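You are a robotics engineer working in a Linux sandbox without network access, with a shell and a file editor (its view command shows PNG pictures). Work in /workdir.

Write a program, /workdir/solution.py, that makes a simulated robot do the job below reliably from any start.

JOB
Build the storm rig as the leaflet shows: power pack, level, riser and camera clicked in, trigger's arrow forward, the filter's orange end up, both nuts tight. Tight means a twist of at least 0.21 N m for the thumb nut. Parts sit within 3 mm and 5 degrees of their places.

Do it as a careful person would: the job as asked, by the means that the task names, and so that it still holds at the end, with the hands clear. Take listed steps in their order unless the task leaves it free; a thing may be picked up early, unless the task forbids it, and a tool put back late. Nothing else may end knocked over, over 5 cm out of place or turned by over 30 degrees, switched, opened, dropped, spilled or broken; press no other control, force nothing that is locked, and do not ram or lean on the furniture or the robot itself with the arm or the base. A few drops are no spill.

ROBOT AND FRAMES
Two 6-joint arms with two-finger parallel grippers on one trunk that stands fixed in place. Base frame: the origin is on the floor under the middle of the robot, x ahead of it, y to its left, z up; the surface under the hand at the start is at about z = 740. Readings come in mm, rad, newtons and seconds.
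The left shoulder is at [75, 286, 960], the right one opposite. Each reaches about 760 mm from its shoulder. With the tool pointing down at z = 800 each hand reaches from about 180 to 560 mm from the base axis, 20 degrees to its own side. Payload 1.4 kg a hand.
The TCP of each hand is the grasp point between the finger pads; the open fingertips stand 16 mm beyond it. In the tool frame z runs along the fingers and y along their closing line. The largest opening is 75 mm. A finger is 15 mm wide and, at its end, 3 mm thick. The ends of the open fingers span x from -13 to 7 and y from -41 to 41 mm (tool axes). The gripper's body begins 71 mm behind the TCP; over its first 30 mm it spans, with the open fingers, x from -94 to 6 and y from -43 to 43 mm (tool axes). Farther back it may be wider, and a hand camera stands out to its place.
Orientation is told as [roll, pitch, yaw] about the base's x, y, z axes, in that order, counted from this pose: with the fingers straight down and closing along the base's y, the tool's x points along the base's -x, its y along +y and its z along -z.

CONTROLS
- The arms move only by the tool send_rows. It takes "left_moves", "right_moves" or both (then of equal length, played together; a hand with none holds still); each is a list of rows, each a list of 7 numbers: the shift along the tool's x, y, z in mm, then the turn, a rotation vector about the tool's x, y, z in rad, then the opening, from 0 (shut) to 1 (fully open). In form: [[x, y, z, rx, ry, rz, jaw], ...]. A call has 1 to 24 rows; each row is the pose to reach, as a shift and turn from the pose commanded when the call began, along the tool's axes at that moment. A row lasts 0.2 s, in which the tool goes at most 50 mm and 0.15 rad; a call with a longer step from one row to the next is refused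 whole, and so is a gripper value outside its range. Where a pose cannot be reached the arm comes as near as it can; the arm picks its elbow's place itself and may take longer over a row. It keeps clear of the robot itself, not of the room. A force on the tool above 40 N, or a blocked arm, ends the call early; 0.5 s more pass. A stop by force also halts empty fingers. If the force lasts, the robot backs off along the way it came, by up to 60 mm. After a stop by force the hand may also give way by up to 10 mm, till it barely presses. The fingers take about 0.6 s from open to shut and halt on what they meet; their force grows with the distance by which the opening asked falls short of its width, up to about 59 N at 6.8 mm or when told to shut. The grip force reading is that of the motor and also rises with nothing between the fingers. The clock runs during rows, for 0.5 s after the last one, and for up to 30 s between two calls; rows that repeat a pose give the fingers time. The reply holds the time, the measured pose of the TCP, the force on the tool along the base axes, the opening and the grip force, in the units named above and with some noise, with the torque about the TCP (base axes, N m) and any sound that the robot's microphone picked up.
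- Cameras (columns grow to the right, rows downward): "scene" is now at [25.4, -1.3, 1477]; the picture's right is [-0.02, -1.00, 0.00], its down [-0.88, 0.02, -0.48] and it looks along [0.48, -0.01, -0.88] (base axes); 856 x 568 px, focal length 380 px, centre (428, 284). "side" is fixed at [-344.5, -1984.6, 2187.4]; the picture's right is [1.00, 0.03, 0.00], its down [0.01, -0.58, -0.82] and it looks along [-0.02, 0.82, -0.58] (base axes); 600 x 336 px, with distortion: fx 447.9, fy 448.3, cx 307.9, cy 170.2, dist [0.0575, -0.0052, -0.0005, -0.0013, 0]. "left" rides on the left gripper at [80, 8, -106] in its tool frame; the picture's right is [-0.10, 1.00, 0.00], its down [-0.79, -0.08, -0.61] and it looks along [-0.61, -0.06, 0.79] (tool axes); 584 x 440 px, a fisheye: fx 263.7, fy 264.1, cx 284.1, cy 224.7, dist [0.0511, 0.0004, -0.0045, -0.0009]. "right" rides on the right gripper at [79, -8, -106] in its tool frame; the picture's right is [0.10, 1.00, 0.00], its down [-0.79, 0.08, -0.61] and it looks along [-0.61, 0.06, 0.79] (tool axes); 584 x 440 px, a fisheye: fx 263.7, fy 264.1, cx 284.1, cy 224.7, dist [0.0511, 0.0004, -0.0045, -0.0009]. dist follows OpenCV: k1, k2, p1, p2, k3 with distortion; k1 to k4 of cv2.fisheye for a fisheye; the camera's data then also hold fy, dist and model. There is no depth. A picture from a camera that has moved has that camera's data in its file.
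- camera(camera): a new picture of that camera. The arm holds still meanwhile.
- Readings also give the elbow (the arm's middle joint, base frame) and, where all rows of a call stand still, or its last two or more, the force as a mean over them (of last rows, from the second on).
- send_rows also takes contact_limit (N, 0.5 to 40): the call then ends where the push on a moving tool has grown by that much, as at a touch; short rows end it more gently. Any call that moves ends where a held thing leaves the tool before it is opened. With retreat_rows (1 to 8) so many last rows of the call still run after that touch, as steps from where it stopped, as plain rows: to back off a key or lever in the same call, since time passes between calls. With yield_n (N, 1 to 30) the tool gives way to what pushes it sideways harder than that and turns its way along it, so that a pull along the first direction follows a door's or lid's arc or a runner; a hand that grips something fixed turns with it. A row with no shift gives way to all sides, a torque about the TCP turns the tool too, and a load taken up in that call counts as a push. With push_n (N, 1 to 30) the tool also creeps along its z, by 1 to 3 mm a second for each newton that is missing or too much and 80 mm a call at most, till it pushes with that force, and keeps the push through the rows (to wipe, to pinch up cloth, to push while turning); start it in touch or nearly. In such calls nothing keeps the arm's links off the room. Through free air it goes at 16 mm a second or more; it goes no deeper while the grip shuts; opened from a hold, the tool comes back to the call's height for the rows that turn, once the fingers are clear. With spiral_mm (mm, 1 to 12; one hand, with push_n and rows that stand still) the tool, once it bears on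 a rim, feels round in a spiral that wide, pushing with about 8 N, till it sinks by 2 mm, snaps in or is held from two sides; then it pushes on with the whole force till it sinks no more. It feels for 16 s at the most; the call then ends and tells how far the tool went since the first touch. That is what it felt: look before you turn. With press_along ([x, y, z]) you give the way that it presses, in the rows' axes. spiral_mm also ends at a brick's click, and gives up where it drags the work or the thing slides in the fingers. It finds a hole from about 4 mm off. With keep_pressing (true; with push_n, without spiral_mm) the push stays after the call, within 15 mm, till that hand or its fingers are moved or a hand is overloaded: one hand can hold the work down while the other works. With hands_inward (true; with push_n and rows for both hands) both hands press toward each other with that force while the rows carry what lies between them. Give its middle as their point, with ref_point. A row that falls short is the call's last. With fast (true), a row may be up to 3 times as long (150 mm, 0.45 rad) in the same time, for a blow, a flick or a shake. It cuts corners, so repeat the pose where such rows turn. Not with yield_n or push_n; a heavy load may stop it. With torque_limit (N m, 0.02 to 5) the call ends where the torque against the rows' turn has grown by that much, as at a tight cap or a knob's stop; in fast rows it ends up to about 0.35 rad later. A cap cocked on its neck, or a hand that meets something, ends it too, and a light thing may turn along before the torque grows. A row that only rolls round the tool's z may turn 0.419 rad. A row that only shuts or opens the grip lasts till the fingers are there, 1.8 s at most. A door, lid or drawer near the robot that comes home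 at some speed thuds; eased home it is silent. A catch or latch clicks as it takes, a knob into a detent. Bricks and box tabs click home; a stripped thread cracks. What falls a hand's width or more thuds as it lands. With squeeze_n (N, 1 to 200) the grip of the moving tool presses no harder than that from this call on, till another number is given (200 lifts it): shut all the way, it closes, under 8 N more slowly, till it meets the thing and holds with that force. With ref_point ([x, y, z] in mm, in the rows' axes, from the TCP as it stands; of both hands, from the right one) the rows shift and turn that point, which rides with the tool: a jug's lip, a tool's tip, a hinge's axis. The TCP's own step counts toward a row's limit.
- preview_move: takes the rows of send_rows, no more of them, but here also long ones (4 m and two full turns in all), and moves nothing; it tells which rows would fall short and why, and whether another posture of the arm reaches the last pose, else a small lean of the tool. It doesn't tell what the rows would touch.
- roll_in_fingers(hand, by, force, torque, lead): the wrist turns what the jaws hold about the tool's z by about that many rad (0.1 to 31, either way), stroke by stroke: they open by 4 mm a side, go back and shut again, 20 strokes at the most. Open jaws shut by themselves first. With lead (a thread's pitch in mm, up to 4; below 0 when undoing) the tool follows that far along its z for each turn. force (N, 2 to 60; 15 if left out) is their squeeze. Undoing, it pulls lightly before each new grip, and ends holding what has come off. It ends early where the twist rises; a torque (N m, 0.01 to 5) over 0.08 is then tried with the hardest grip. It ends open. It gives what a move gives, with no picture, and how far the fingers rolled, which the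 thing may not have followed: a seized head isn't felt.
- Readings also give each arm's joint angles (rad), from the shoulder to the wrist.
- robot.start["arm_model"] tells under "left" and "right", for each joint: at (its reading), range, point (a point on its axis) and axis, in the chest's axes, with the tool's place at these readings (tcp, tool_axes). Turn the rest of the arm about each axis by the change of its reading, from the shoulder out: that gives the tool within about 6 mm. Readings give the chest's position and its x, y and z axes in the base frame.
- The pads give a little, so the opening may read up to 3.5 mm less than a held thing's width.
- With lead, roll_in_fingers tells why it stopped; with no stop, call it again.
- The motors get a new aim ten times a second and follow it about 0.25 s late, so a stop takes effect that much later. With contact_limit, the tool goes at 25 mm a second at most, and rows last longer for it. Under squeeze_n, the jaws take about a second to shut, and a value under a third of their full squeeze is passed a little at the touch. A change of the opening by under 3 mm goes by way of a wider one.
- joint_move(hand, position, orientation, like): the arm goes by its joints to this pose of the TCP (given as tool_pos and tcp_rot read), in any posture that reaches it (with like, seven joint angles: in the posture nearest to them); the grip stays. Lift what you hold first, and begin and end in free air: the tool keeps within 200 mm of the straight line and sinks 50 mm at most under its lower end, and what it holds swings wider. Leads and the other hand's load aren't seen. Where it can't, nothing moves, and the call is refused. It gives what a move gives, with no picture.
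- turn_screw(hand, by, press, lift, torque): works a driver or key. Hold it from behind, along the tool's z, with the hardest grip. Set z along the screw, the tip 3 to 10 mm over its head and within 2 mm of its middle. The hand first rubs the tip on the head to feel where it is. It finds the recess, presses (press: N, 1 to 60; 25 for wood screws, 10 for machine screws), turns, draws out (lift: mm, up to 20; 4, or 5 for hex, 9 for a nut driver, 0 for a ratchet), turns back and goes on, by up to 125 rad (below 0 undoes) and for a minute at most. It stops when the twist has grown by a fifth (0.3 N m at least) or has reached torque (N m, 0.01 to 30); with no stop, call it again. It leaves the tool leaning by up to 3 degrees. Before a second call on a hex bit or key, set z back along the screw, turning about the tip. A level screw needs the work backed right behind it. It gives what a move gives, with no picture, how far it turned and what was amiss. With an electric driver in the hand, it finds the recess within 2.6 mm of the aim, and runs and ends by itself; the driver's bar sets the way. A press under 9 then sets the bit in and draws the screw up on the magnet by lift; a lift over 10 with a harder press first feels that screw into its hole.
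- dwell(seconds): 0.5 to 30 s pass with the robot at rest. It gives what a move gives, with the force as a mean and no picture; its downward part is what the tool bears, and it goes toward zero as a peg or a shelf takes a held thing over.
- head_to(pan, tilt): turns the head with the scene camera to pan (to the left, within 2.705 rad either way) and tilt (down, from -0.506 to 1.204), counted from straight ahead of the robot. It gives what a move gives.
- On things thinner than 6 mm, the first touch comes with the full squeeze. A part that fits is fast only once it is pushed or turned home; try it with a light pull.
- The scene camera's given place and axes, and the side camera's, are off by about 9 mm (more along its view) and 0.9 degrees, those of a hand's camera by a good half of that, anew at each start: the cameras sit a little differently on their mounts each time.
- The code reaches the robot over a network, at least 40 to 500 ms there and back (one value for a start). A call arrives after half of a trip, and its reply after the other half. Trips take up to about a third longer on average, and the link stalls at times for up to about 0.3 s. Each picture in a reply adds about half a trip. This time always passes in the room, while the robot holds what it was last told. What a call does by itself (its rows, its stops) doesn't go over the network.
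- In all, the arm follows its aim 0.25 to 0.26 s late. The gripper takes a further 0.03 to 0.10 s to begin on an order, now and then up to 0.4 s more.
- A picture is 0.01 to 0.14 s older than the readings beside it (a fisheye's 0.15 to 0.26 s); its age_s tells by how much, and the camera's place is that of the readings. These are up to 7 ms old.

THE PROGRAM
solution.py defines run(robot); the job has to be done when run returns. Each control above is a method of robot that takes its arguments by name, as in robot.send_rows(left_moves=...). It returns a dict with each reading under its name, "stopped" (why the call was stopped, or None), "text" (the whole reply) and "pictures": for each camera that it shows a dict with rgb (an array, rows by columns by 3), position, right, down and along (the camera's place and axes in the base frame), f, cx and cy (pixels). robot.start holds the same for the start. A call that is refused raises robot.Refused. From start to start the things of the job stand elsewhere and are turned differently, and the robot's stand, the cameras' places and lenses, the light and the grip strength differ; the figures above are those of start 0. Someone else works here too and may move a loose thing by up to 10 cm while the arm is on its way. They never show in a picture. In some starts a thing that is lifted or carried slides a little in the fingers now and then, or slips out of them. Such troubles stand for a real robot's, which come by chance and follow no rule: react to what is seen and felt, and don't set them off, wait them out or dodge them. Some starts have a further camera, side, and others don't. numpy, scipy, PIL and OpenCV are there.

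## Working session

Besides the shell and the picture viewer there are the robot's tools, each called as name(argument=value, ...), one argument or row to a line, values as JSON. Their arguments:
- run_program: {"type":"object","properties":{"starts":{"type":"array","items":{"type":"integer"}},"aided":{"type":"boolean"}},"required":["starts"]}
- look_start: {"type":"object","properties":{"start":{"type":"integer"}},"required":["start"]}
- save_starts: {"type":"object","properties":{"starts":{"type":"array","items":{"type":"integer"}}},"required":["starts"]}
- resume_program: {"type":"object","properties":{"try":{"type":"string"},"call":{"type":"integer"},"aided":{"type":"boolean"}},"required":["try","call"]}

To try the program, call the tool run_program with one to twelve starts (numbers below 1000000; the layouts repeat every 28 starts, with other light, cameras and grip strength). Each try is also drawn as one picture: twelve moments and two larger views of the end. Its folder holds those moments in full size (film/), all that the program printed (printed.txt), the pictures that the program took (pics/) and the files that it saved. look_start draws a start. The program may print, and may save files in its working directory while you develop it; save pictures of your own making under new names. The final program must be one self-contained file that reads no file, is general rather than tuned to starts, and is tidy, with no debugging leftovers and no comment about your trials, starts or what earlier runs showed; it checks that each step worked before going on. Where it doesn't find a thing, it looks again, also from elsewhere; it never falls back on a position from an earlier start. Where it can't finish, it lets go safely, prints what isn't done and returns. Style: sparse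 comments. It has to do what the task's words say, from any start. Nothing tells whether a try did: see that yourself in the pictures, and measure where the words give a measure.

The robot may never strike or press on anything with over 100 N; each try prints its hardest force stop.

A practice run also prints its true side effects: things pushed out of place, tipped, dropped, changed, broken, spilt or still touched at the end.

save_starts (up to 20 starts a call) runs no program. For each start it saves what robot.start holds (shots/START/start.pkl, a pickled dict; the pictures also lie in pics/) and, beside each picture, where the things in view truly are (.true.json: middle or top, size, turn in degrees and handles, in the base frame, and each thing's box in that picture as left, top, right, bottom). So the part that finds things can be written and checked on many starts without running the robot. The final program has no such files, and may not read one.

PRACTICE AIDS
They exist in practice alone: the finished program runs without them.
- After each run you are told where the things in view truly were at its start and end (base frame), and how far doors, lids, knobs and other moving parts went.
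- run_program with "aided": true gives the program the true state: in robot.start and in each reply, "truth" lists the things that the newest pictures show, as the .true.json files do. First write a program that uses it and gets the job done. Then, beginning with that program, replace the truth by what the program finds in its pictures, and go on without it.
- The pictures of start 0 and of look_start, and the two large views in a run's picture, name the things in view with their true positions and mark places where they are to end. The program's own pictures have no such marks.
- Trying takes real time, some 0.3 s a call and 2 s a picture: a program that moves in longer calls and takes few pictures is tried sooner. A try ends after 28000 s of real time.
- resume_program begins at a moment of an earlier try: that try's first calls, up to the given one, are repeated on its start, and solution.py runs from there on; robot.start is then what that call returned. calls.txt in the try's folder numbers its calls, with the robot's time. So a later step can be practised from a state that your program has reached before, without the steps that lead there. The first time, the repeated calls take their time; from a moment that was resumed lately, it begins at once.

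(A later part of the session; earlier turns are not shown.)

```bash
cd /workdir && cat src/d_view.py src/e_arm.py src/f_belief.py
```

```text
# ---------------------------------------------------------------- pictures

def told_pose(picture):
    axes = np.array([picture[k] for k in ('right', 'down', 'along')]).T
    return pose(picture['position'], Rotation.from_matrix(axes).as_matrix())


def tone(rgb):
    """Colours in units of how much a surface's look may vary."""
    t = np.log(np.maximum(rgb, 0) + 0.2) @ np.float32([[0.9, 5, 0], [0.9, -5, -5], [0.9, 0, 5]])
    t[..., 1:] /= np.sqrt(1 + norm(t[..., 1:]) / 1.5)[..., None]
    return t.astype(np.float32)


def likeness(a, b):
    return np.exp(-0.5 * ((a - b) ** 2).sum(-1))


class View:
    """One picture, with its colours scaled so that the table is a neutral 1."""

    def __init__(self, picture, camera):
        self.camera = camera
        self.f = np.array([picture['f'], picture.get('fy', picture['f'])])
        self.c = np.array([picture['cx'], picture['cy']])
        self.fisheye = np.array(picture['dist']) if picture.get('model') == 'fisheye' else None
        self.raw = np.asarray(picture['rgb'], np.float32)
        self.size = np.array(self.raw.shape[1::-1])
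        self.blocked = np.zeros(self.raw.shape[:2], np.uint8)
        self.rgb = self.tones = None

    def balance(self, spots, white):
        """Divides by the table's colour at `spots`, which mostly show it. `white` serves if they are too few."""
        light = 1.0
        if len(spots) > 40:
            logs = np.log(self.sample(spots, cv2.blur(self.raw, (3, 3))) + 1)
            feature = np.c_[logs.mean(1) * 0.25, logs[:, 0] - logs[:, 1], logs[:, 2] - logs[:, 1]]
            crowd = (norm(feature[:, None] - feature) < 0.04).sum(1) * np.exp(2 * logs.min(1))
            like = norm(feature - feature[crowd.argmax()]) < 0.06
            white = np.exp(np.median(logs[like], 0))

            def terms(uv):
                x, y = ((uv - self.c) / 300).T
                return np.stack([1 + 0 * x, x, y, x * x, x * y, y * y], 1)
            A, b = terms(spots[like]), (logs[like] - np.log(white)).mean(1)
            w = np.ones(len(b))
            for _ in range(4):
                k = np.linalg.solve(A.T @ (A * w[:, None]) + np.eye(6), A.T @ (w * b))
                w = 1 / (1 + ((b - A @ k) / 0.03) ** 2)
            coarse = terms(grid(*(np.linspace(0, n, 16) for n in self.size))) @ k
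            coarse = np.clip(coarse, (A @ k).min(), (A @ k).max()).reshape(16, 16).T
            light = cv2.resize(np.exp(coarse), tuple(self.size))[..., None]
        self.rgb = (self.raw / white / light).astype(np.float32)
        self.tones = tone(cv2.GaussianBlur(self.rgb, (0, 0), 0.6))
        return white

    def block(self, X, radii):
        X = apply(inv(self.camera.T), X)
        for uv, x, r in zip(self.project(X), X, radii):
            if x[2] > r:
                cv2.circle(self.blocked, tuple(uv.astype(int).tolist()), int(r * self.f[0] / x[2]) + 3, 1, -1)

    def project(self, X):
        if self.fisheye is None:
            return self.c + self.f * X[..., :2] / np.maximum(X[..., 2:], 1)
        r = np.hypot(X[..., 0], X[..., 1]) + 1e-9
        t = np.minimum(np.arctan2(r, X[..., 2]), 1.5)
        return self.c + self.f * X[..., :2] * (t * np.polyval([*self.fisheye[::-1], 1], t * t) / r)[..., None]

    def rays(self, uv):
        m = (np.asarray(uv, float) - self.c) / self.f
        if self.fisheye is None:
            return unit(np.concatenate([m, np.ones_like(m[..., :1])], -1))
        r = t = norm(m)[..., None] + 1e-9
        for _ in range(5):
            t = r / np.polyval([*self.fisheye[::-1], 1], t * t)
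        return np.concatenate([m / r * np.sin(t), np.cos(t)], -1)

    def pixel(self, X):
        return self.project(apply(inv(self.camera.T), X))

    def sample(self, uv, image):
        flat = np.asarray(uv, np.float32).reshape(-1, 2)
        if not len(flat):
            return np.zeros(np.shape(uv)[:-1] + image.shape[2:])
        spots = np.resize(flat, (-(-len(flat) // 512), 512, 2))
        out = cv2.remap(image, spots, None, cv2.INTER_LINEAR, borderMode=cv2.BORDER_REPLICATE)
        return out.reshape(-1, *image.shape[2:])[:len(flat)].reshape(np.shape(uv)[:-1] + image.shape[2:])

    def shows(self, uv, margin=3):
        inside = ((uv > margin) & (uv < self.size - 1 - margin)).all(-1)
        if self.fisheye is not None:
            inside &= norm(uv - self.c) < 296 - margin
        return inside & (self.sample(uv, self.blocked) == 0)


def first_hits(scene, dirs, shrink=0.0, up=EZ):
    """Casts rays from the camera into a list of (shape, pose in the camera's frame)."""
    best, owner = np.full(len(dirs), np.inf), np.full(len(dirs), -1)
    colour, normal = np.tile([0.92, 0.92, 0.92, 1], (len(dirs), 1)), np.zeros((len(dirs), 3))
    for i, (shape, M) in enumerate(scene):
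        t, which, n = shape.cast(-M[:3, 3] @ M[:3, :3], dirs @ M[:3, :3], shrink)
        m = t < best
        best[m], owner[m], colour[m], normal[m] = t[m], i, shape.colours[which[m]], n[m] @ M[:3, :3].T
    shade = colour[:, 3] + (1 - colour[:, 3]) * np.maximum(normal @ up, 0)
    return best, owner, colour[:, :3] * shade[:, None], normal


def thinned(index, most):
    return index[np.unique(np.linspace(0, len(index) - 1, min(most, len(index))).astype(int))]


class Match:
    """Compares parts, a list of (shape, pose in the subject's frame), with a picture.

    M stands for the subject's pose in the camera's frame; `others` may hide it.
    """

    def __init__(self, view, parts, others):
        self.view, self.parts, self.others, self.up = view, parts, others, view.camera.T[2, :3]
        self.skin = np.vstack([apply(L, shape.skin) for shape, L in parts])
        self.middle = (self.skin.min(0) + self.skin.max(0)) / 2
        self.reach = norm(self.skin - self.middle).max()

    def size(self, M):
        return self.view.f[0] * self.reach / max(norm(apply(M, self.middle)), self.reach)

    def nearby(self, M, extra=0.0):
        def cone(X, reach):
            return unit(X), np.arcsin(reach / norm(X)) if reach < norm(X) else PI
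        axis, width = cone(apply(M, self.middle), self.reach)
        cones = [cone(apply(N, shape.middle), shape.reach) for shape, N in self.others]
        return [other for other, (a, w) in zip(self.others, cones) if np.arccos(min(a @ axis, 1)) < width + w + extra]

    def edges(self, M, others, most):
        """The edge points that the picture should show, with the colours to either side."""
        view, own = self.view, [(shape, M @ L) for shape, L in self.parts]
        rows = []
        for (shape, L), (_, N) in zip(self.parts, own):
            P, T, fillet, keep = shape.outline(inv(N)[:3, 3])
            rows.append(np.c_[apply(L, P), T @ L[:3, :3].T, fillet][keep])
        rows = np.vstack(rows)
        P, fillet, X = rows[:, :3], rows[:, 6], apply(M, rows[:, :3])
        uv = view.project(X)
        along = view.project(X + rows[:, 3:6] @ M[:3, :3].T) - uv
        index = thinned(np.flatnonzero(view.shows(uv) & (X[:, 2] > 5) & (norm(along) > 0.12)), 3 * most)
        scene = own + others
        index = thinned(index[first_hits(scene, unit(X[index]), 0.3)[0] > norm(X[index]) - 0.5 - 1.5 * fillet[index]], most)
        uv, normal = uv[index], unit(along[index]) @ [[0, 1], [-1, 0]]
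        aside = normal * (1.2 + 0.45 * fillet[index] * view.f[0] / norm(X[index]))[:, None]
        sides = first_hits(scene, view.rays(np.vstack([uv - aside, uv + aside])), up=self.up)
        (t0, t1), (o0, o1), (c0, c1), (n0, n1) = (np.split(x, 2) for x in sides)
        strong = norm(c1 - c0) > 0.2
        crease = ((n0 * n1).sum(1) < 0.8) | (o0 != o1) | (np.abs(np.minimum(t0, 1e4) - np.minimum(t1, 1e4)) > 8)
        real = (strong | crease) & ((o0 >= 0) & (o0 < len(own)) | (o1 >= 0) & (o1 < len(own)))
        return Edges(view, P[index][real], uv[real], normal[real], (c1 - c0)[real])

    def face(self, M, others, most):
        """Pixels that the parts should cover, their colours, and which of them nothing else hides."""
        view, own = self.view, [(shape, M @ L) for shape, L in self.parts]
        uv = np.clip(view.project(apply(M, self.skin)), -100, view.size + 100)
        lo, hi = uv.min(0) - 1, uv.max(0) + 1
        step = max(1.0, np.sqrt(np.prod(hi - lo) / (3 * most)))
        uv = grid(*(np.arange(a + step / 2, b, step) for a, b in zip(lo, hi)))
        depth, owner, colour, _ = first_hits(own, view.rays(uv), up=self.up)
        index = thinned(np.flatnonzero(owner >= 0), most)
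        free = view.shows(uv[index]) & (first_hits(others, view.rays(uv[index]))[0] > depth[index])
        return uv[index], colour[index], free

    def colours(self, M):
        """The share of the parts that is in sight, and how well its colours agree. Near the hand it may lie in shadow."""
        uv, colours, free = self.face(M, self.nearby(M), 400)
        if free.sum() < 5:
            return 0.0, 0.0
        shades = (1, 0.75, 0.5) if norm(apply(M, self.middle)) < 180 else (1,)
        shown = self.view.sample(uv[free], self.view.tones)
        return free.mean(), max(likeness(shown, tone(shade * colours[free])).mean() for shade in shades)

    def pixel_rates(self, M):
        moved = self.view.project(apply(M @ twist(np.vstack([np.zeros(6), 1e-4 * np.eye(6)])), self.middle))
        return moved[0], (moved[1:] - moved[0]).T / 1e-4

    def search(self, M, spread, turns):
        """Shifts and turns the parts' look across the picture. Gives (score, pose) for each turn."""
        view, size = self.view, self.size(M)
        centre, J = self.pixel_rates(M)
        C = J @ spread @ J.T + np.eye(2)
        span = np.minimum(3 * np.sqrt(np.diag(C)), 110)
        step = max(np.clip(size / 22, 1, 3.5), np.sqrt(span.prod() / 350))
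        shifts = grid(*(np.arange(-(s // step), s // step + 1) * step for s in span))
        far = ((shifts @ np.linalg.inv(C)) * shifts).sum(1)
        shifts, far = shifts[far < 9.5][:, None], far[far < 9.5]
        soft = cv2.GaussianBlur(view.rgb, (0, 0), 0.5 * step)
        hiders = self.hiders(M, centre, span + 1.3 * size)
        found = []
        for turn in turns:
            N = M @ pose(self.middle) @ spin(2, turn) @ pose(-self.middle)
            edges, (uv, colours, _) = self.edges(N, [], 110), self.face(N, [], 90)
            if len(edges.uv) < 6 or len(uv) < 4:
                continue
            at, across = edges.uv + shifts, (0.7 + 0.8 * step) * edges.normal
            response = np.minimum(edges.response(view.sample(at + across, soft) - view.sample(at - across, soft)), 1)
            alike = likeness(view.sample(uv + shifts, view.tones), tone(colours))
            score = 1 - 0.012 * far
            for value, where, weight in ((response, at, edges.trust), (alike, uv + shifts, np.ones(len(uv)))):
                score = score * ((value + (0.4 - value) * view.sample(where, hiders)) @ weight) / weight.sum()
            found.append((score.max(), self.steer(N, spread, centre + shifts[score.argmax(), 0])))
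        return found

    def hiders(self, M, centre, span):
        """1 at the pixels about `centre` where something lies before the parts."""
        view = self.view
        mask = np.ones(view.blocked.shape, np.float32)
        lo, hi = np.maximum(centre - span, 1).astype(int), np.minimum(centre + span, view.size - 1).astype(int)
        if (hi > lo + 1).all():
            counts = np.minimum(hi - lo, 70)
            uv = grid(*(np.linspace(a, b, n) for a, b, n in zip(lo, hi - 1, counts)))
            depth = first_hits(self.nearby(M, span.max() / view.f[0]), view.rays(uv))[0]
            hidden = (depth < norm(apply(M, self.middle)) + 0.3 * self.reach) | ~view.shows(uv, 1)
            mask[lo[1]:hi[1], lo[0]:hi[0]] = cv2.resize(np.float32(hidden.reshape(counts).T), tuple(hi - lo))
        return mask

    def steer(self, M, spread, target):
        for _ in range(3):
            centre, J = self.pixel_rates(M)
            M = M @ twist(spread @ J.T @ np.linalg.solve(J @ spread @ J.T + 0.1 * np.eye(2), target - centre))
        return M

    def refine(self, M, prior, spread, reaches):
        """Fits the pose to the picture's edges. Gives it, the share of the edges found, and what they tell (6x6)."""
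        stiff, others = np.linalg.inv(spread), self.nearby(M, 0.05)
        for reach in reaches:
            edges = self.edges(M, others, 450)
            if len(edges.uv) < 10:
                return M, 0.0, np.zeros((6, 6))
            offset, quality = edges.offsets(reach)
            length = edges.trust.sum() * min(1.0, 6 * self.size(M) / len(offset))
            weight = quality * edges.trust * min(length, 60) / edges.trust.sum() / 0.45 ** 2
            for width in np.linspace(reach, max(0.3 * reach, 0.6), 4):
                J, moved = edges.rates(M)
                miss = offset - moved
                w = weight / (1 + (miss / width) ** 2) ** 2
                info = J.T @ (J * w[:, None])
                M = M @ twist(np.linalg.solve(info + stiff, J.T @ (w * miss) + stiff @ untwist(inv(M) @ prior)))
        return M, np.average((quality > 0.3) & (np.abs(miss) < 1.2), weights=edges.trust ** 2), info


class Edges:
    def __init__(self, view, P, uv, normal, change):
        self.view, self.P, self.uv, self.normal, self.change = view, P, uv, normal, change
        self.strong = norm(change) > 0.2
        self.trust = np.where(self.strong, 1.0, 0.2)

    def response(self, step):
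        """How well the colour steps (..., edge, 3) match the expected ones; 1 is well."""
        signed = np.einsum('...ij,ij->...i', step, unit(self.change) / (0.1 + 0.3 * norm(self.change))[:, None])
        return np.where(self.strong, np.maximum(signed, 0), norm(step) / 0.25)

    def offsets(self, reach):
        """Distance along each normal to the best matching step in the picture, and its quality."""
        s = np.arange(-reach - 1.5, reach + 1.6, 0.5)
        across, side = self.uv + s[:, None, None] * self.normal, self.normal @ [[0, 1], [-1, 0]]
        profile = sum(self.view.sample(across + k * side, self.view.rgb) for k in (-1, 0, 1)) / 3
        response = self.response(profile[4:] - profile[:-4])
        a, b, c, s = response[:-2], response[1:-1], response[2:], s[3:-3]
        merit = np.where((b >= a) & (b > c), np.minimum(b, 1.2) + 0.1 * b, 0) * np.exp(-(s[:, None] / reach) ** 2)
        k, n = merit.argmax(0), np.arange(len(side))
        a, b, c = a[k, n], b[k, n], c[k, n]
        offset = s[k] + 0.25 * np.clip((a - c) / np.minimum(a - 2 * b + c, -1e-6), -1, 1)
        return offset, np.where(merit[k, n] > 0, np.clip((b - 0.2) / 0.6, 0, 1), 0)

    def rates(self, M):
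        X = apply(M, self.P)
        uv = self.view.project(X)
        grad = ((self.view.project(X + 0.1 * M[:3, :3].T[:, None]) - uv) * self.normal).sum(-1).T * 10
        return np.hstack([grad, np.cross(self.P, grad)]), ((uv - self.uv) * self.normal).sum(1)


# ---------------------------------------------------------------- arm model

LIMITS = np.array([[-2.583, 3.019], [-1.536, 2.059], [0.45, 3.054], [-1.536, 1.536], [0.15, 2.99], [-2.059, 2.059]])
UPPER_ARM, FOREARM, ELBOW_BEND, WRIST = 264.0, np.hypot(60, 245), np.arctan2(60, 245), 74.0
FLANGE = pose((44, 0, 166.4))
TOOL_DOWN = pose(R=np.diag([-1.0, 1, -1]))
FULL_OPENING = 75.0
# Sections of a finger: z, back x, front x, thickness.
FINGER = np.array([(16, -5.3, 4.5, 2.9), (2, -17.8, 4.7, 5.2), (-14, -28.2, 5.6, 7.8), (-34, -41.1, 5.0, 16.9),
                   (-52, -57.1, 5.4, 23.9), (-62, -95, 7, 25), (-76, -95, 7, 25)])


def link_frames(side, q):
    """Frames of the upper arm, forearm, wrist and tool for joint angles (..., 6)."""
    q = np.moveaxis(q, -1, 0)
    upper = pose((60, -300 * side, 960)) @ spin(2, side * q[0]) @ pose((20, 0, 0)) @ spin(1, q[1])
    fore = upper @ pose((0, 0, UPPER_ARM)) @ spin(1, q[2])
    wrist = fore @ pose((-60, 0, 245)) @ spin(1, q[3]) @ pose((0, 0, WRIST))
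    tool = wrist @ spin(0, side * q[4]) @ spin(1, q[5]) @ spin(0, -side * PI / 2) @ FLANGE
    return upper, fore, wrist, tool


def joint_angles(side, T):
    hand = T @ inv(FLANGE) @ spin(0, side * PI / 2)
    x, y, z = np.moveaxis(hand[..., :3, 3] - (60, -300 * side, 960), -1, 0)
    heading = np.arctan2(y, x)
    M = spin(2, -heading) @ hand
    pitch = np.arctan2(side * M[..., 0, 1], side * M[..., 2, 1]) % (2 * PI)
    r, z = np.hypot(x, y) - 20 - WRIST * np.sin(pitch), z - WRIST * np.cos(pitch)
    elbow = np.arccos(np.clip((r * r + z * z - UPPER_ARM ** 2 - FOREARM ** 2) / (2 * UPPER_ARM * FOREARM), -1, 1))
    shoulder = np.arctan2(r, z) - np.arctan2(FOREARM * np.sin(elbow), UPPER_ARM + FOREARM * np.cos(elbow))
    return np.stack([side * heading, shoulder, elbow + ELBOW_BEND, pitch - shoulder - elbow - ELBOW_BEND,
                     np.arccos(np.clip(M[..., 1, 1], -1, 1)), np.arctan2(side * M[..., 1, 0], -side * M[..., 1, 2])], -1)


def joint_room(q):
    return np.minimum(q - LIMITS[:, 0], LIMITS[:, 1] - q).min(-1)


def levers(q):
    """How far the hand's weight acts from each joint, in units of 300 mm."""
    pitch = q[..., 1:4].sum(-1)
    wrist = (WRIST + 76 * np.sin(q[..., 4])) * np.sin(pitch)
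    elbow = wrist + FOREARM * np.sin(q[..., 1] + q[..., 2] - ELBOW_BEND)
    roll = -76 * np.cos(q[..., 4]) * np.cos(pitch)
    return np.stack([0 * roll, elbow + UPPER_ARM * np.sin(q[..., 1]), elbow, wrist, roll, 0 * roll], -1) / 300


class Kinematics:
    """The true pose of a tool for its joint readings."""
    OFFSET, SAG, BASE, TIP, SLACK, LOAD = (slice(k, k + 6) for k in range(0, 36, 6))
    MEAN = np.r_[np.zeros(6), 0, 0, 0.02, 0.03, 0.01, 0, np.zeros(6), 2.4, 0, -2.9, np.zeros(15)]
    SPREAD = np.r_[0.01, 0.01, 0.015, 0.035, 0.03, 0.04, 0, 0.01, 0.01, 0.015, 0.02, 0,
                   9, 4, 4, 0.008, 0.008, 0.003, 2, 1.5, 2, 0.005, 0.005, 0.005, np.full(6, 0.002), np.zeros(6)]

    def __init__(self, side, values):
        self.side, self.values = side, values
        root = pose((60, -300 * side, 960))
        self.base, self.tip = root @ twist(values[..., self.BASE]) @ inv(root), twist(values[..., self.TIP])

    def bend(self, q):
        v = self.values
        return v[..., self.OFFSET] + v[..., self.SLACK] + (v[..., self.SAG] + v[..., self.LOAD]) * levers(q)

    def frames(self, q):
        *links, tool = (self.base @ T for T in link_frames(self.side, q + self.bend(q)))
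        return *links, tool @ self.tip

    def joints(self, T):
        true = joint_angles(self.side, inv(self.base) @ T @ inv(self.tip))
        return true - self.bend(true - self.bend(true - self.bend(true)))


def finger_shape(side, sections):
    rings = [[(b, 0, z), (f, 0, z), (f, side * t, z), (b, side * 0.6 * t, z)][::side] for z, b, f, t in sections]
    return Shape([prism(BLACK, low, high) for high, low in zip(rings, rings[1:])])


FINGER_TIPS = {side: finger_shape(side, FINGER[:5]) for side in (-1, 1)}
FINGER_ROOTS = {side: finger_shape(side, np.array([(-49, -58, 8, 25), (-76, -95, 10, 28)])) for side in (-1, 1)}
GRIPPER_BODY = Shape([box(BLACK, (-95, 10), 92, (-125, -62))], 20)


def fingers(shapes, opening):
    return [(shape, pose((0, side * opening / 2, 0))) for side, shape in shapes.items()]


def finger_balls():
    balls = []
    for z in (14.5, 9, 2, -6, -15, -26, -39, -53, -68):
        back, front, thick = (np.interp(-z, -FINGER[:, 0], FINGER[:, k]) for k in (1, 2, 3))
        r, back = thick / 2, back - 3
        balls += [(x, r, z, r) for x in np.linspace(back + r, front + 1 - r, int((front - back) / (7 + r)) + 2)]
    return np.array(balls)


FINGER_BALLS = finger_balls()
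# Balls (x, y, z, radius) that fill each link, in the link's frame.
HAND_BALLS = np.array([(x, y, -82, 16) for x in (-80, -55, -30, -7) for y in (-31, 0, 31)]
                      + [(-44, 0, z, 33) for z in (-105, -135, -166)]
                      + [(-82, 0, -108, 18), (5, 0, -120, 16), (30, 0, -120, 16), (55, 0, -120, 18), (88, 0, -118, 26)])
WRIST_BALLS = np.array([(-72, 0, 0, 42), (-35, 0, -25, 35), (0, 0, -74, 45)])
FOREARM_BALLS = np.array([(0, 0, 0, 55), (-50, 0, 10, 58), (-50, 0, 55, 55), (-55, 0, 100, 50), (-60, 0, 145, 46),
                          (-60, 0, 190, 44)])
UPPER_BALLS = np.array([(0, 0, z, 45) for z in range(-90, 220, 50)])


def hand_balls(opening):
    finger = FINGER_BALLS + (0, opening / 2, 0, 0)
    return np.vstack([finger, finger * (1, -1, 1, 1), HAND_BALLS])


def segment_distance(X, a, b):
    """From points (n, m, 3) to the segments from a to b, each (3) or (n, 3)."""
    a, d = np.asarray(a, float)[..., None, :], (np.asarray(b, float) - a)[..., None, :]
    s = np.clip(((X - a) * d).sum(-1) / (d * d).sum(-1), 0, 1)
    return norm(X - a - s[..., None] * d)


# ---------------------------------------------------------------- what the robot believes

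class Belief:
    """A Kalman filter over the small errors of every frame: arms, cameras and things."""

    def __init__(self):
        self.frames, self.P = [], np.zeros((0, 0))

    def add(self, frame, spread):
        first = len(self.P)
        self.frames.append(frame)
        self.P = block_diag(self.P, np.diag(np.square(spread)))
        return np.arange(first, len(self.P))

    def relation(self, frame, base=None):
        """How the errors move `frame` against `base`, along the frame's own axes."""
        return adjoint(inv(frame.T)) @ (frame.jacobian() - (base.jacobian() if base else 0))

    def spread(self, frame, base=None):
        H = self.relation(frame, base)
        return H @ self.P @ H.T

    def correct(self, H, prior, shift, posterior):
        """Takes in that the quantity H, expected within `prior`, lies at `shift`, within `posterior`."""
        gain = self.P @ H.T @ np.linalg.inv(prior)
        self.P -= gain @ (prior - posterior) @ gain.T
        self.P = (self.P + self.P.T) / 2
        change = gain @ shift
        for frame in self.frames:
            frame.nudge(change[frame.slot])

    def measure(self, H, miss, noise):
        S, N = H @ self.P @ H.T, np.diag(np.square(noise))
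        self.correct(H, S + N, miss, 0 * N)

    def loosen(self, slot, spread, keep=1.0):
        """`spread` holds standard deviations, or a matrix with one column for each source of doubt."""
        keep, root = np.broadcast_to(keep, len(slot)), np.diag(spread) if np.ndim(spread) == 1 else spread
        self.P[slot] *= keep[:, None]
        self.P[:, slot] *= keep
        self.P[np.ix_(slot, slot)] += root @ root.T


class Frame:
    """A pose on a parent frame, or in the room."""

    def __init__(self, belief, local, spread, parent=None):
        self.belief, self.local, self.parent = belief, local, parent
        self.slot = belief.add(self, spread)

    @property
    def T(self):
        return self.parent.T @ self.local if self.parent else self.local

    def jacobian(self):
        J = self.parent.jacobian() if self.parent else np.zeros((6, len(self.belief.P)))
        J[:, self.slot] += adjoint(self.T)
        return J

    def nudge(self, change):
        self.local = self.local @ twist(change)

    def reset(self, parent, local, spread):
        self.parent, self.local = parent, local
        self.belief.loosen(self.slot, spread, keep=0)

    def rides_on(self, other):
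        return self is other or isinstance(self.parent, Frame) and self.parent.rides_on(other) or self.parent is other


class Thing(Frame):
    def __init__(self, belief, kind):
        super().__init__(belief, np.eye(4), np.zeros(6))
        self.kind, self.shape = kind, kind.shape
        self.known = self.examined = self.fallen = False
        self.misses, self.not_at, self.haunts, self.setbacks = 0, [], [], Counter()

    def lose(self, fallen=False):
        self.reset(None, self.T, np.zeros(6))
        self.known, self.misses = False, 0
        self.fallen |= fallen

    def doubt(self, base):
        """By how much its outside may lie off against another frame, in mm."""
        v = np.diag(self.belief.spread(self, base))
        return 1.5 * np.sqrt(v[:2].max() + (0 if self.kind.round else v[5] * self.shape.hi[:2].max() ** 2))


class Arm:
    def __init__(self, belief, name):
        self.belief, self.name, self.side = belief, name, 1 if name == 'right' else -1
        self.kin = Kinematics(self.side, Kinematics.MEAN)
        self.slot = belief.add(self, Kinematics.SPREAD)
        self.q, self.opening, self.jaw = np.zeros(6), FULL_OPENING, FULL_OPENING
        self.held = self.grip = self.camera = None
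        self.aim, self.failures = np.eye(4), 0
        self.nudge(0)
        self.grasp = Frame(belief, np.eye(4), np.zeros(6), self)

    def nudge(self, change):
        self.kin = Kinematics(self.side, self.kin.values + change)
        self.T, self.rates = self.kin.frames(self.q)[3], None

    def jacobian(self):
        if self.rates is None:
            others = Kinematics(self.side, self.kin.values + 1e-5 * np.eye(len(self.slot)))
            self.rates = untwist(others.frames(self.q)[3] @ inv(self.T)).T / 1e-5
        J = np.zeros((6, len(self.belief.P)))
        J[:, self.slot] = self.rates
        return J

    def forget(self, part, keep, spread):
        change = np.zeros(len(self.slot))
        change[part] = self.kin.values[part] * (keep - 1)
        self.belief.loosen(self.slot[part], spread, keep)
        self.nudge(change)

    def read(self, told):
        """Takes a new reading of the tool's pose. The play in a joint changes as the joint turns."""
        q = joint_angles(self.side, told)
        keep, self.q = np.exp(-np.abs(q - self.q) / 0.03), q
        self.forget(Kinematics.SLACK, keep, Kinematics.SPREAD[Kinematics.SLACK] * np.sqrt(1 - keep ** 2))

    def bear(self, mass):
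        self.forget(Kinematics.LOAD, 0.0, 0.015 * mass * (Kinematics.SPREAD[Kinematics.SAG] > 0))

    def holds(self):
        width = self.grip.width
        return max(width - (4.5 if self.grip.fine else 7), 0.35) < self.opening < width + (2.5 if self.grip.fine else 8)

    def told(self, q):
        return link_frames(self.side, q)[3]
```

```bash
cd /workdir && cat src/g_plan.py
```

```text
# ---------------------------------------------------------------- planning

Way = namedtuple('Way', 'cost arm grip')
Meeting = namedtuple('Meeting', 'cost give take hold T')
Ghost = namedtuple('Ghost', 'shape number')
BACK_OFF, NUT_BACK_OFF, HOVER, CRUISE, HANDS_APART = 55.0, 28.0, 10.0, 18.0, 6.0


def open_for(grip, play=9.0):
    return min(FULL_OPENING, grip.width + 2 * play)


@lru_cache(None)
def usable_grips(kind):
    """The grips at which the hand touches the part with its pads alone."""
    def free(grip, opening, backs, least):
        balls = hand_balls(opening)
        X = apply(backed(grip.T, np.array(backs)), balls[:, :3])
        return (kind.shape.distance(X.reshape(-1, 3)).reshape(len(backs), -1) - balls[:, 3]).min() > least
    return [g for g in kind.grips if free(g, g.width + 1, [0], 0) and free(g, open_for(g), range(0, 60, 8), 1.5)]


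def distances(layout, X, r, horizon=45.0):
    """From balls at X (..., 3) to the table and to a layout: {thing: (pose, doubt)}."""
    shape, r = X.shape[:-1], np.broadcast_to(r, X.shape[:-1]).ravel()
    X = X.reshape(-1, 3)
    d = np.full(len(X), horizon)
    for thing, (T, doubt) in layout.items():
        s = thing.shape
        local = (X - T[:3, 3]) @ T[:3, :3]
        outside = np.maximum(s.lo - local, local - s.hi)
        near = np.flatnonzero(np.maximum(np.maximum(outside[:, 0], outside[:, 1]), outside[:, 2]) - r - doubt < d)
        if len(near):
            d[near] = np.minimum(d[near], s.distance(local[near]) - r[near] - doubt)
    return d.reshape(shape)


def arm_balls(arm, q, opening, load=()):
    """Places (n, m, 3) and radii of the balls that fill the hand, its load, the wrist and the forearm."""
    upper, fore, wrist, tool = arm.kin.frames(q)
    hand = np.vstack([hand_balls(opening), np.c_[np.reshape(load, (-1, 3)), np.zeros(len(load))]])
    groups = ((tool, hand), (wrist, WRIST_BALLS), (fore, FOREARM_BALLS))
    X = np.concatenate([apply(T, B[:, :3]) for T, B in groups], 1)
    return X, np.concatenate([B[:, 3] for _, B in groups]), len(hand), (upper[:, :3, 3], fore[:, :3, 3])


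def body(arm, q, opening):
    """An arm as a layout."""
    links = UPPER_BALLS, FOREARM_BALLS, WRIST_BALLS, hand_balls(opening)
    return {Ghost(Balls(balls), 0): place for balls, place in zip(links, zip(arm.kin.frames(q), (20, 20, 15, 0)))}


def clearance(arm, q, opening, layout, load=()):
    """How far the arm stays from things and from the table, and whether it keeps off the robot."""
    X, r, hand, upper_arm = arm_balls(arm, q, opening, load)
    things, table = distances(layout, X, r).min(1), (X[..., 2] - r).min(1) - TABLE
    own = [SHELF.distance(X.reshape(-1, 3)).reshape(X.shape[:2]) - r - 9,
           segment_distance(X, (-60, 0, 800), (-60, 0, 1600)) - r - 60,
           segment_distance(X[:, :hand], *upper_arm) - r[:hand] - 38]
    own += [segment_distance(X[:, :hand + 1], (60, y, 860), (60, y, 958)) - r[:hand + 1] - 72 for y in (-300, 300)]
    return things, table, np.min([d.min(1) for d in own], 0)


def grip_costs(arm, grip, kind, T, layout, offsets, play=9.0, margin=1.0, back=BACK_OFF):
    """For each twin of a part at T: the cost of holding it by `grip`, also when it is moved by `offsets`."""
    tools = kind.twins @ grip.T
    backs = backed(tools[:, None], back * np.array([0.35, 0.7, 1]))
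    carried = pose(offsets) @ tools[:, None]
    q = arm.kin.joints(T @ np.concatenate([carried, pose(offsets[0]) @ backs], 1))
    room = joint_room(q).min(1)
    costs, fit = np.full(len(tools), np.inf), np.flatnonzero(room > 0.045 * margin)
    if len(fit):
        things, table, own = (d.reshape(len(fit), -1).min(1)
                              for d in clearance(arm, q[fit].reshape(-1, 6), open_for(grip, play), layout))
        cost = grip.cost + 2 * np.clip(1 - room[fit] / 0.35, 0, 1) ** 2 + 3 * np.clip(1 - things / 14, 0, 1) ** 2
        costs[fit] = np.where(np.min([things, table, own], 0) > 5 * margin - 3.5, cost, np.inf)
    return costs


def lift_offsets(kind):
    return np.outer([0, 0.5, 1], (kind.lift + HOVER) * EZ)


def seat_offsets(kind):
    start = kind.entry + HOVER * unit(kind.entry)
    return np.array([kind.drop * EZ, (kind.drop * EZ + start) / 2, start, start + 10 * EZ])


def pick_costs(arm, grip, kind, T, layout, margin=1.0):
    return grip_costs(arm, grip, kind, T, layout, lift_offsets(kind) @ T[:3, :3], 9.0, margin)


def seat_costs(arm, grip, kind, T, layout, margin=1.0):
    back = NUT_BACK_OFF if kind is NUT else BACK_OFF
    return grip_costs(arm, grip, kind, T, layout, seat_offsets(kind), 4.0, margin, back)


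def ways(costs, arms, kind, T, layout, fine=False):
    """The cost of each (arm, grip) that works at T."""
    found = {(arm, grip): costs(arm, grip, kind, T, layout).min()
             for arm in arms for grip in usable_grips(kind) if grip.fine or not fine}
    return {key: cost for key, cost in found.items() if np.isfinite(cost)}


def padded(layout, extra):
    return {thing: (T, doubt + extra) for thing, (T, doubt) in layout.items()}


def can_pick(arms, kind, T, layout):
    """Whether a part at T can be taken with some room to spare."""
    return any(np.isfinite(pick_costs(arm, grip, kind, T, padded(layout, 7)).min())
               for grip in sorted(usable_grips(kind), key=lambda grip: grip.cost) for arm in arms)


def roomy(arm, tools, opening, layout):
    """Which of many tool poses the arm can take, and what their lack of room costs."""
    q = arm.kin.joints(tools)
    index = np.flatnonzero(joint_room(q) > 0.06)[:1500]
    things, table, own = clearance(arm, q[index], opening, layout)
    cost = 3 * np.clip(1 - things / 20, 0, 1) ** 2 + 2 * np.clip(1 - joint_room(q[index]) / 0.35, 0, 1) ** 2
    free = np.min([things, table, own], 0) > 2
    return index[free], cost[free]


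def pinches(kind, grip, slack=7):
    """Whether both fingertips would bear on the part, and nothing else of the hand."""
    def gaps(opening):
        balls = hand_balls(opening)
        return kind.shape.distance(apply(grip.T, balls[:, :3])) - balls[:, 3], balls
    inside, balls = gaps(grip.width - 4)
    pads = [(inside < 0) & (balls[:, 2] > -10) & (side * balls[:, 1] > 0) for side in (-1, 1)]
    return (min(pad.sum() for pad in pads) > 2 and gaps(grip.width + slack)[0].min() > 0
            and gaps(open_for(grip))[0].min() > 2)


@lru_cache(None)
def any_grips(kind, count=3000):
    """Grips from all sides, each across one of the part's solids."""
    shape, rng, grips = kind.shape, np.random.default_rng(0), []
    sizes = np.sort(shape.halves, 1)[:, 1:].prod(1)
    for i in rng.choice(len(sizes), count, p=sizes / sizes.sum()):
        half, axis = shape.halves[i], rng.integers(3)
        point = rng.uniform(-half, half) * (np.arange(3) != axis) * (EZ if shape.radii[i] and axis < 2 else 1)
        T = (inv(shape.to_blocks[i]) @ spin(2, rng.uniform(-PI, PI) * (shape.radii[i] > 0))
             @ pose(point, np.roll(np.eye(3), axis - 1, 0)) @ spin(2, PI * rng.integers(2)) @ spin(1, rng.uniform(-PI, PI)))
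        grip = Grip(backed(T, 8), 2 * half[axis], False, 4 + (0.01 + 0.2 * kind.mass) * norm(T[:3, 3] - shape.middle))
        if grip.width < 68 and pinches(kind, grip, 1.5):
            grips.append(grip)
    return grips


def odd_ways(arms, kind, T, layout, rng, count=30000):
    """Like `ways`, with grips from any side and a little askew, for a part that is hard to get at."""
    bases, found = usable_grips(kind) + any_grips(kind), {}
    base = rng.integers(len(bases), size=count)
    wobble = rng.uniform(-1, 1, (count, 6)) * rng.uniform(size=(count, 1)) ** 0.5
    tools = backed(backed(rng.choice(kind.twins, count) @ np.array([grip.T for grip in bases])[base], -8)
                   @ twist(wobble * (8, 0, 4, 0.15, 0.35, 0.2)), 8)
    extra = np.maximum(4, [grip.cost for grip in bases])[base] + 1.5 * norm(wobble[:, [0, 3, 5]])
    for arm in arms:
        index, cost = roomy(arm, T @ tools, min(open_for(grip) for grip in kind.grips), layout)
        grips = (Grip(tools[i], bases[base[i]].width, False, extra[i]) for i in index[np.argsort(cost + extra[index])])
        for grip in itertools.islice((grip for grip in grips if pinches(kind, grip)), 60):
            found[arm, grip] = pick_costs(arm, grip, kind, T, layout).min()
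    return {key: cost for key, cost in found.items() if np.isfinite(cost)}


def best_way(first, second):
    both = [Way(first[key] + second[key], *key) for key in first if key in second]
    return min(both, key=lambda way: way.cost, default=None)


def reach_costs(kind, keys, poses, offsets):
    """A quick bound from reach alone: the cost (poses, keys) of each (arm, grip)."""
    costs = np.empty((len(poses), len(keys)))
    for i, (arm, grip) in enumerate(keys):
        tools = pose(offsets[[0, -1]])[:, None] @ kind.twins[::2 if kind.round else 1] @ grip.T
        room = joint_room(arm.kin.joints(poses[:, None, None] @ tools)).min(1).max(1)
        costs[:, i] = np.where(room > 0.05, grip.cost + 2 * np.clip(1 - room / 0.35, 0, 1) ** 2, np.inf)
    return costs


def without(layout, *things):
    return {t: place for t, place in layout.items() if isinstance(t, Ghost) or not any(map(t.rides_on, things))}


def footprint(shape):
    points = shape.skin[np.unique(np.round(shape.skin[:, :2] / 16), axis=0, return_index=True)[1]]
    return points * (1, 1, 0)


def flat_distances(layout, X):
    """From points to the outlines of things, as seen from above."""
    d = np.full(X.shape[:-1], np.inf)
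    for thing, (T, doubt) in layout.items():
        x, y, _ = T[:3, np.abs(T[2, :3]).argmin()]
        axes = spin(2, np.arctan2(y, x))[:3, :2]
        own, local = apply(T, thing.shape.skin) @ axes, X @ axes
        outside = np.maximum(own.min(0) - local, local - own.max(0))
        d = np.minimum(d, norm(np.maximum(outside, 0)) + np.minimum(outside.max(-1), 0) - doubt)
    return d


def fall_risk(X, layout, table):
    """How badly a part would land if it slipped at these points."""
    beyond = np.maximum(table[0] - X[..., :2], X[..., :2] - table[1]).max(-1)
    return (X[..., 2] - TABLE) / 50 + 3 * (flat_distances(layout, X) < 15) + np.clip(12 + beyond / 5, 0, 25)


def free_spots(kind, layout, table, rng, count=250):
    """Poses on the table with room around them, and how much."""
    x, y = rng.uniform(np.maximum(table[0], (200, -800)), np.minimum(table[1], (620, 800)), (int(count * (8 + kind.shape.reach / 5)), 2)).T
    poses = standing(x, y, rng.uniform(-PI, PI, len(x)))
    X = apply(poses, footprint(kind.shape))
    inside = np.minimum(X[..., :2] - table[0], table[1] - X[..., :2]).min((1, 2))
    room = np.minimum(flat_distances(layout, X).min(1), np.minimum(inside, X[..., 0].min(1) - 190) + 5)
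    keep = np.flatnonzero(room > 15)[:count]
    return poses[keep], room[keep]


def stopover(kind, first, second, layout, later, table, rng):
    """A spot that one of the `first` ways can serve, and one of the `second` can take from with `later` in place."""
    layouts = padded(layout, 2), padded({**layout, **later}, 2)
    spots, room = free_spots(kind, layouts[1], table, rng)
    if not (first and second and len(spots)):
        return None, None
    sides = [sorted(found, key=found.get)[:14] for found in (first, second)]
    bounds = [reach_costs(kind, keys, spots, lift_offsets(kind)) + [found[key] for key in keys]
              for found, keys in zip((first, second), sides)]
    extra = 2 * np.clip(1 - room / 60, 0, 1)
    bound = bounds[0].min(1) + bounds[1].min(1) + extra
    best = np.inf, None, None
    for i in np.argsort(bound)[:40]:
        if bound[i] >= best[0] - 0.5:
            break
        put, take = (best_way(found, {key: pick_costs(*key, kind, spots[i], things).min()
                                      for key in (keys[j] for j in np.argsort(b[i])[:4])})
                     for found, keys, b, things in zip((first, second), sides, bounds, layouts))
        if put.cost + take.cost + extra[i] < best[0]:
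            best = put.cost + take.cost + extra[i], put._replace(cost=put.cost + take.cost), spots[i]
    return best[1:]


def sets_upright(kind, grip):
    balls = hand_balls(open_for(grip))
    return kind not in RACKED and grip.T[2, 2] < -0.85 and (apply(grip.T, balls[:, :3])[:, 2] - balls[:, 3]).min() > 2.5


def hand_gap(give, take):
    """How far two hands stay apart while one closes in on a part and the other then leaves it."""
    def between(staying, moving):
        near, far = Balls(hand_balls(staying.width)), hand_balls(open_for(moving))
        X = apply(inv(staying.T) @ backed(moving.T, np.array([0, 10, 25, BACK_OFF])), far[:, :3])
        return (near.distance(X.reshape(-1, 3)).reshape(4, -1) - far[:, 3]).min()
    return min(between(give, take), between(take, give))


def meeting(kind, first, second, layout, table, rng, count=3000):
    """How one of the `first` ways can pass a part to one of the `second` in the air; None if none can."""
    poses = pose(rng.uniform((250, -220, TABLE + 60), (520, 220, TABLE + 320), (count, 3)),
                 Rotation.from_quat(rng.normal(size=(count, 4))).as_matrix())
    risk, poses = 0.4 * fall_risk(poses[:, :3, 3], layout, table), poses @ pose(-kind.shape.middle)
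    layout = padded(layout, 12)
    pairs = [(first[a] + second[b], a, b, twin) for a in first for b in second if a[0] is not b[0]
             for twin in kind.twins[rng.permutation(len(kind.twins))[:6]]]
    found, tried = [], 0
    for k in np.argsort([pair[0] + rng.uniform(0, 4) for pair in pairs])[:1500]:
        cost, (giver, give), (taker, take), twin = pairs[k]
        hold = replace(take, T=twin @ take.T)
        apart = hand_gap(give, hold)
        if apart < HANDS_APART:
            continue
        q, p = (arm.kin.joints(poses[:, None] @ backed(grip.T, np.array([0, 0.5, 1]) * BACK_OFF))
                for arm, grip in ((giver, give), (taker, hold)))
        room = np.minimum(joint_room(q), joint_room(p)).min(1)
        costs = cost + 20 / apart + np.where(room > 0.12, risk + 3 * np.clip(1 - room / 0.4, 0, 1) ** 2, np.inf)
        load = apply(inv(give.T), kind.shape.skin)
        for i in np.argsort(costs)[:min(12, np.isfinite(costs).sum())]:
            mine = clearance(giver, q[i], open_for(give), {**layout, **body(taker, p[i, 0], take.width)}, load)
            yours = clearance(taker, p[i], open_for(take), {**layout, **body(giver, q[i, 0], give.width)})
            if (np.min([mine, yours], (0, 2)) > (HANDS_APART - 2, 20, 10)).all():
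                found.append(Meeting(costs[i], Way(costs[i], giver, give), Way(0, taker, take), hold.T, poses[i]))
                break
        tried += 1
        if len(found) >= 8 or tried >= 60:
            break
    return min(found, key=lambda plan: plan.cost, default=None)


def drag_plan(arms, kind, T, layout, rng, count=20000):
    """How shut fingertips can draw a flat part to where it can be picked up: the way, and the shift."""
    heading, lean, roll = rng.uniform((-PI, 0, -PI), (PI, 1.15, PI), (count, 3)).T
    tools = pose(kind.top) @ spin(2, heading) @ spin(1, lean) @ TOOL_DOWN @ spin(2, roll) @ pose(-FINGER[0, 0] * EZ)
    shifts = [length * np.array([np.cos(a), np.sin(a), 0]) for length in (50, 80, 120, 160) for a in np.arange(0, 6.2, 0.3)]
    hooks = sorted((cost + lean[i], k, i) for k, arm in enumerate(arms) for i, cost in zip(*roomy(arm, T @ tools, 0, layout)))
    for shift in shifts:
        path = pose(np.outer(np.linspace(0, 1, 9), shift)) @ T
        if (flat_distances(layout, apply(path[1:], footprint(kind.shape))).min() > 8
                and can_pick(arms, kind, path[-1], layout)):
            for cost, k, i in hooks[:30]:
                poses = np.concatenate([path @ tools[i], raised(path[[0, -1]], 25) @ tools[i]])
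                if len(roomy(arms[k], poses, 0, layout)[0]) == len(poses):
                    return Way(cost, arms[k], Grip(tools[i], 0, False, cost)), shift
    return None, None


def joint_line(arm, a, b, step=9.0):
    ends = arm.told(np.array([a, b]))
    length = norm(ends[0, :3, 3] - ends[1, :3, 3]) + 150 * norm(b - a)
    return np.linspace(a, b, int(length / step) + 2)


def waypoints(arm, ends, count, rng):
    """Joint readings through which a way between two ends may lead."""
    A, B = arm.kin.frames(ends)[3]
    lifted = [raised(backed(T, back), height)
              for T in (A, B) for back, height in ((0, 12), (0, 30), (0, 70), (0, 130), (50, 0), (90, 40))]
    mixed = ends[0] + rng.uniform(-0.15, 1.15, (count, 1)) * (ends[1] - ends[0])
    level = arm.kin.frames(mixed)[3]
    level[:, :2, 3] += rng.normal(size=(count, 2)) * 50
    level[:, 2, 3] = rng.uniform(min(A[2, 3], B[2, 3]), max(A[2, 3], B[2, 3]) + 40, count)
    mixed += rng.normal(size=(count, 6)) * 0.25 - rng.uniform(size=(count, 1)) * (0, 0.7, 0.3, -0.5, 0, 0)
    nodes = np.vstack([arm.kin.joints(np.vstack([lifted, level])), mixed])
    return nodes[joint_room(nodes) > 0.03]


def route(arm, goal, opening, layout, load, floor, risk, rng):
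    """Joint readings that lead the arm to `goal`, closely spaced, and the room at each; None if there is no way."""
    ends = np.array([arm.q, goal])
    tips = arm.kin.frames(ends)[3]

    def rooms(q):
        things, table, own = clearance(arm, q, opening, layout, load)
        return np.stack([things, table + TABLE - floor, own + CRUISE], 1)
    at_ends = rooms(ends)

    def fits(q):
        away = norm(arm.kin.frames(q)[3][:, None, :3, 3] - tips[:, :3, 3])
        needed = np.minimum(CRUISE, (at_ends - 1.5 + np.maximum(away - 10, 0)[..., None] * (0.25, 0.5, 0.25)).min(1))
        return (rooms(q) >= needed).all(1)

    for count in (50, 130, 300) if len(load) else (0, 40, 160)[:2 if floor > TABLE else 3]:
        nodes = waypoints(arm, ends, count, rng)
        nodes = np.vstack([ends, nodes[fits(nodes)] if len(nodes) else nodes])
        scaled, edges = nodes * (1, 1, 0.8, 0.5, 0.5, 0.4) + 1e-9 * rng.normal(size=nodes.shape), np.triu_indices(len(nodes), 1)
        lengths = norm(scaled[:, None] - scaled) + 0.05
        if len(load):
            X = apply(arm.kin.frames((nodes[:, None] + nodes) / 2)[3], load.mean(0))
            risks = risk(X)
            halves = norm(X - np.diagonal(X).T) * (risks + np.diagonal(risks)) / 600
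            lengths += halves + halves.T
        passed, lengths = set(), np.triu(lengths, 1)
        for _ in range(40 + count):
            before = dijkstra(lengths, False, 1, True)[1]
            if before[0] < 0:
                break
            chain = [0]
            while chain[-1] != 1:
                chain.append(before[chain[-1]])
            for a, b in {tuple(sorted(edge)) for edge in itertools.pairwise(chain)} - passed:
                blocked = np.flatnonzero(~fits(q := joint_line(arm, nodes[a], nodes[b])))
                if len(blocked):
                    spot = scaled[a] + (scaled[b] - scaled[a]) * blocked[len(blocked) // 2] / (len(q) - 1)
                    near = segment_distance(spot, scaled[edges[0]], scaled[edges[1]])[:, 0]
                    lengths[edges] *= 1 + np.clip(1 - near / 0.3, 0, 1)
                    lengths[a, b] = np.inf
                    break
                passed.add((a, b))
            else:
                path = np.vstack([joint_line(arm, nodes[a], nodes[b], 4.0)[1:] for a, b in itertools.pairwise(chain)])
                return path, (rooms(path)[:, :2] + (0, floor - TABLE)).min(1)
    return None


def steps_of(kind):
    return [step for step, (what, _, _) in enumerate(STEPS) if what is kind]


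def place_on_plate(step):
    _, under, at = STEPS[step]
    return pose(at) if under is None else place_on_plate(under) @ pose(at)


def lane(arm, T):
    """A layout that keeps the table free between an arm and a part."""
    line = np.array([60, -300 * arm.side, TABLE]) - T[:3, 3]
    return {Ghost(Shape([box(GREY, (-80, 300), 220, (0, 1))], 50), -1): (standing(*T[:2, 3], np.arctan2(line[1], line[0])), 0)}


def rig_before(step, plate):
    """The layout of the parts that sit on the plate when a step comes."""
    return {Ghost(STEPS[s][0].shape, s): (plate @ place_on_plate(s), 1.0) for s in range(step)}


def slide(A, B, steps):
    """Poses on the table that lead from A to B."""
    s = np.linspace(0, 1, steps)
    x, y, z = (A[:3, 3] + np.outer(s, B[:3, 3] - A[:3, 3])).T
    return standing(x, y, yaw_of(A) + s * wrap(yaw_of(B) - yaw_of(A)), z)


def plate_way(arms, path, layout):
    found = [Way(max(grip_costs(arm, grip, PLATE, T, layout, np.array([0 * EZ, 8 * EZ]))[0] for T in path), arm, grip)
             for arm in arms for grip in usable_grips(PLATE)
             if joint_room(arm.kin.joints(path @ grip.T)).min() > 0.1]
    return min((way for way in found if np.isfinite(way.cost)), key=lambda way: way.cost, default=None)


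def wrist_play(arm, seats):
    """Over how many rad the hand can turn a nut at each of these seats, if it can bring one there."""
    tools = pose(seat_offsets(NUT)[[0, -1]])[:, None] @ NUT.twins @ usable_grips(NUT)[0].T
    free = (joint_room(arm.kin.joints(seats[:, None, None] @ tools)) > 0.08).sum(-1)
    return free[:, 0] * (free[:, 1] > 1) * NUT.period


def pairing_cost(picks, seats):
    """The least total cost of taking like parts to their seats. Each entry holds the costs (..., keys)."""
    return np.min([sum((a + b).min(-1) for a, b in zip(order, seats)) for order in itertools.permutations(picks)], 0)


def reach_bound(arms, poses, layout):
    """For each pose of the plate: what reach alone adds to the cost of the later steps."""
    cost = 0
    for kind in (HOLDER, TRIGGER, *FILTERS, POST, ROOF):
        keys = [(arm, grip) for arm in arms for grip in usable_grips(kind) if grip.fine]
        seats = [reach_costs(kind, keys, poses @ place_on_plate(step), seat_offsets(kind)) for step in steps_of(kind)]
        picks = [np.minimum(reach_costs(kind, keys, part.T[None], lift_offsets(kind)), 50 if part.parent else 2.5)
                 for part in layout if part.kind is kind]
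        cost = cost + pairing_cost(picks, seats)
    return cost


def racked_cost(arms, T, layout):
    """The cost of the parts that go from their stands to the plate at T, since they cannot be set down on the way."""
    cost, fixed = 0, {thing: place for thing, place in layout.items() if thing.parent or not thing.kind.grips}
    for kind in (*FILTERS, POST):
        keys = [(arm, grip) for arm in arms for grip in usable_grips(kind)]
        picks = [ways(pick_costs, arms, kind, part.T, without(fixed, part)) for part in layout if part.kind is kind]
        seats = [ways(seat_costs, arms, kind, T @ place_on_plate(step), rig_before(step, T)) for step in steps_of(kind)]
        cost += pairing_cost(*([np.array([found.get(key, 25) for key in keys]) for found in side] for side in (picks, seats)))
    return cost


def plate_plan(arms, plate, layout, table, shiftable):
    """Where the plate should lie for the hands to reach every seat, and which parts lie in its way."""
    here, yaws = plate.T, np.radians([-135, -120, -105, -90, -75, -60, -45])
    x, y, yaw = grid(np.arange(max(table[0][0] + 95, 300), 470, 20), np.arange(-420, 161, 20), [*yaws, yaw_of(here)]).T
    poses = np.vstack([here[None], standing(x, y, yaw)])
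    play = np.min([np.max([wrist_play(arm, poses @ place_on_plate(step)) for arm in arms], 0) for step in steps_of(NUT)], 0)
    poses, play = poses[play > 1.9], play[play > 1.9]
    paths = np.array([slide(here, T, 9) for T in poses])
    moved = norm((poses - here).reshape(-1, 16)) > 0
    cost = (moved + norm(poses[:, :3, 3] - here[:3, 3]) / 250 + np.abs(wrap(yaw_of(poses) - yaw_of(here)))
            + np.minimum(4, 3 * wrap(yaw_of(poses) + PI / 2) ** 2) + 2 * np.clip(3.4 - play, 0, None))
    corners = apply(poses, grid([-125, 125], [-85, 85], [0]))[..., :2]
    cost[moved & (np.minimum(corners - np.maximum(table[0], (195, -1000)), table[1] - corners).min((1, 2)) < 0)] = np.inf
    in_way = {}
    for thing, (T, doubt) in without(layout, plate).items():
        local = apply(inv(paths[:, 1:]), apply(T, footprint(thing.shape)))
        in_way[thing] = moved & ((np.abs(local[..., :2]) - (125, 85)).max(-1).min((1, 2)) < 10 + doubt)
        cost[in_way[thing]] += 1.3 + (thing.shape.reach / 60) ** 2 if thing in shiftable else np.inf
    index = np.flatnonzero(np.isfinite(cost))
    cost[index] += reach_bound(arms, poses[index], layout)
    found = []
    for i in sorted(index, key=cost.__getitem__)[:150]:
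        blockers = [thing for thing in in_way if in_way[thing][i]]
        if not moved[i] or plate_way(arms, paths[i], without(layout, plate, *blockers)):
            found.append((cost[i] + 0.7 * racked_cost(arms, poses[i], layout), poses[i], blockers))
        if len(found) >= 30 or len(found) >= 8 and min(f[0] for f in found) < cost[i] + 12:
            break
    return min(found, key=lambda f: f[0], default=(0, here, []))[1:]
```

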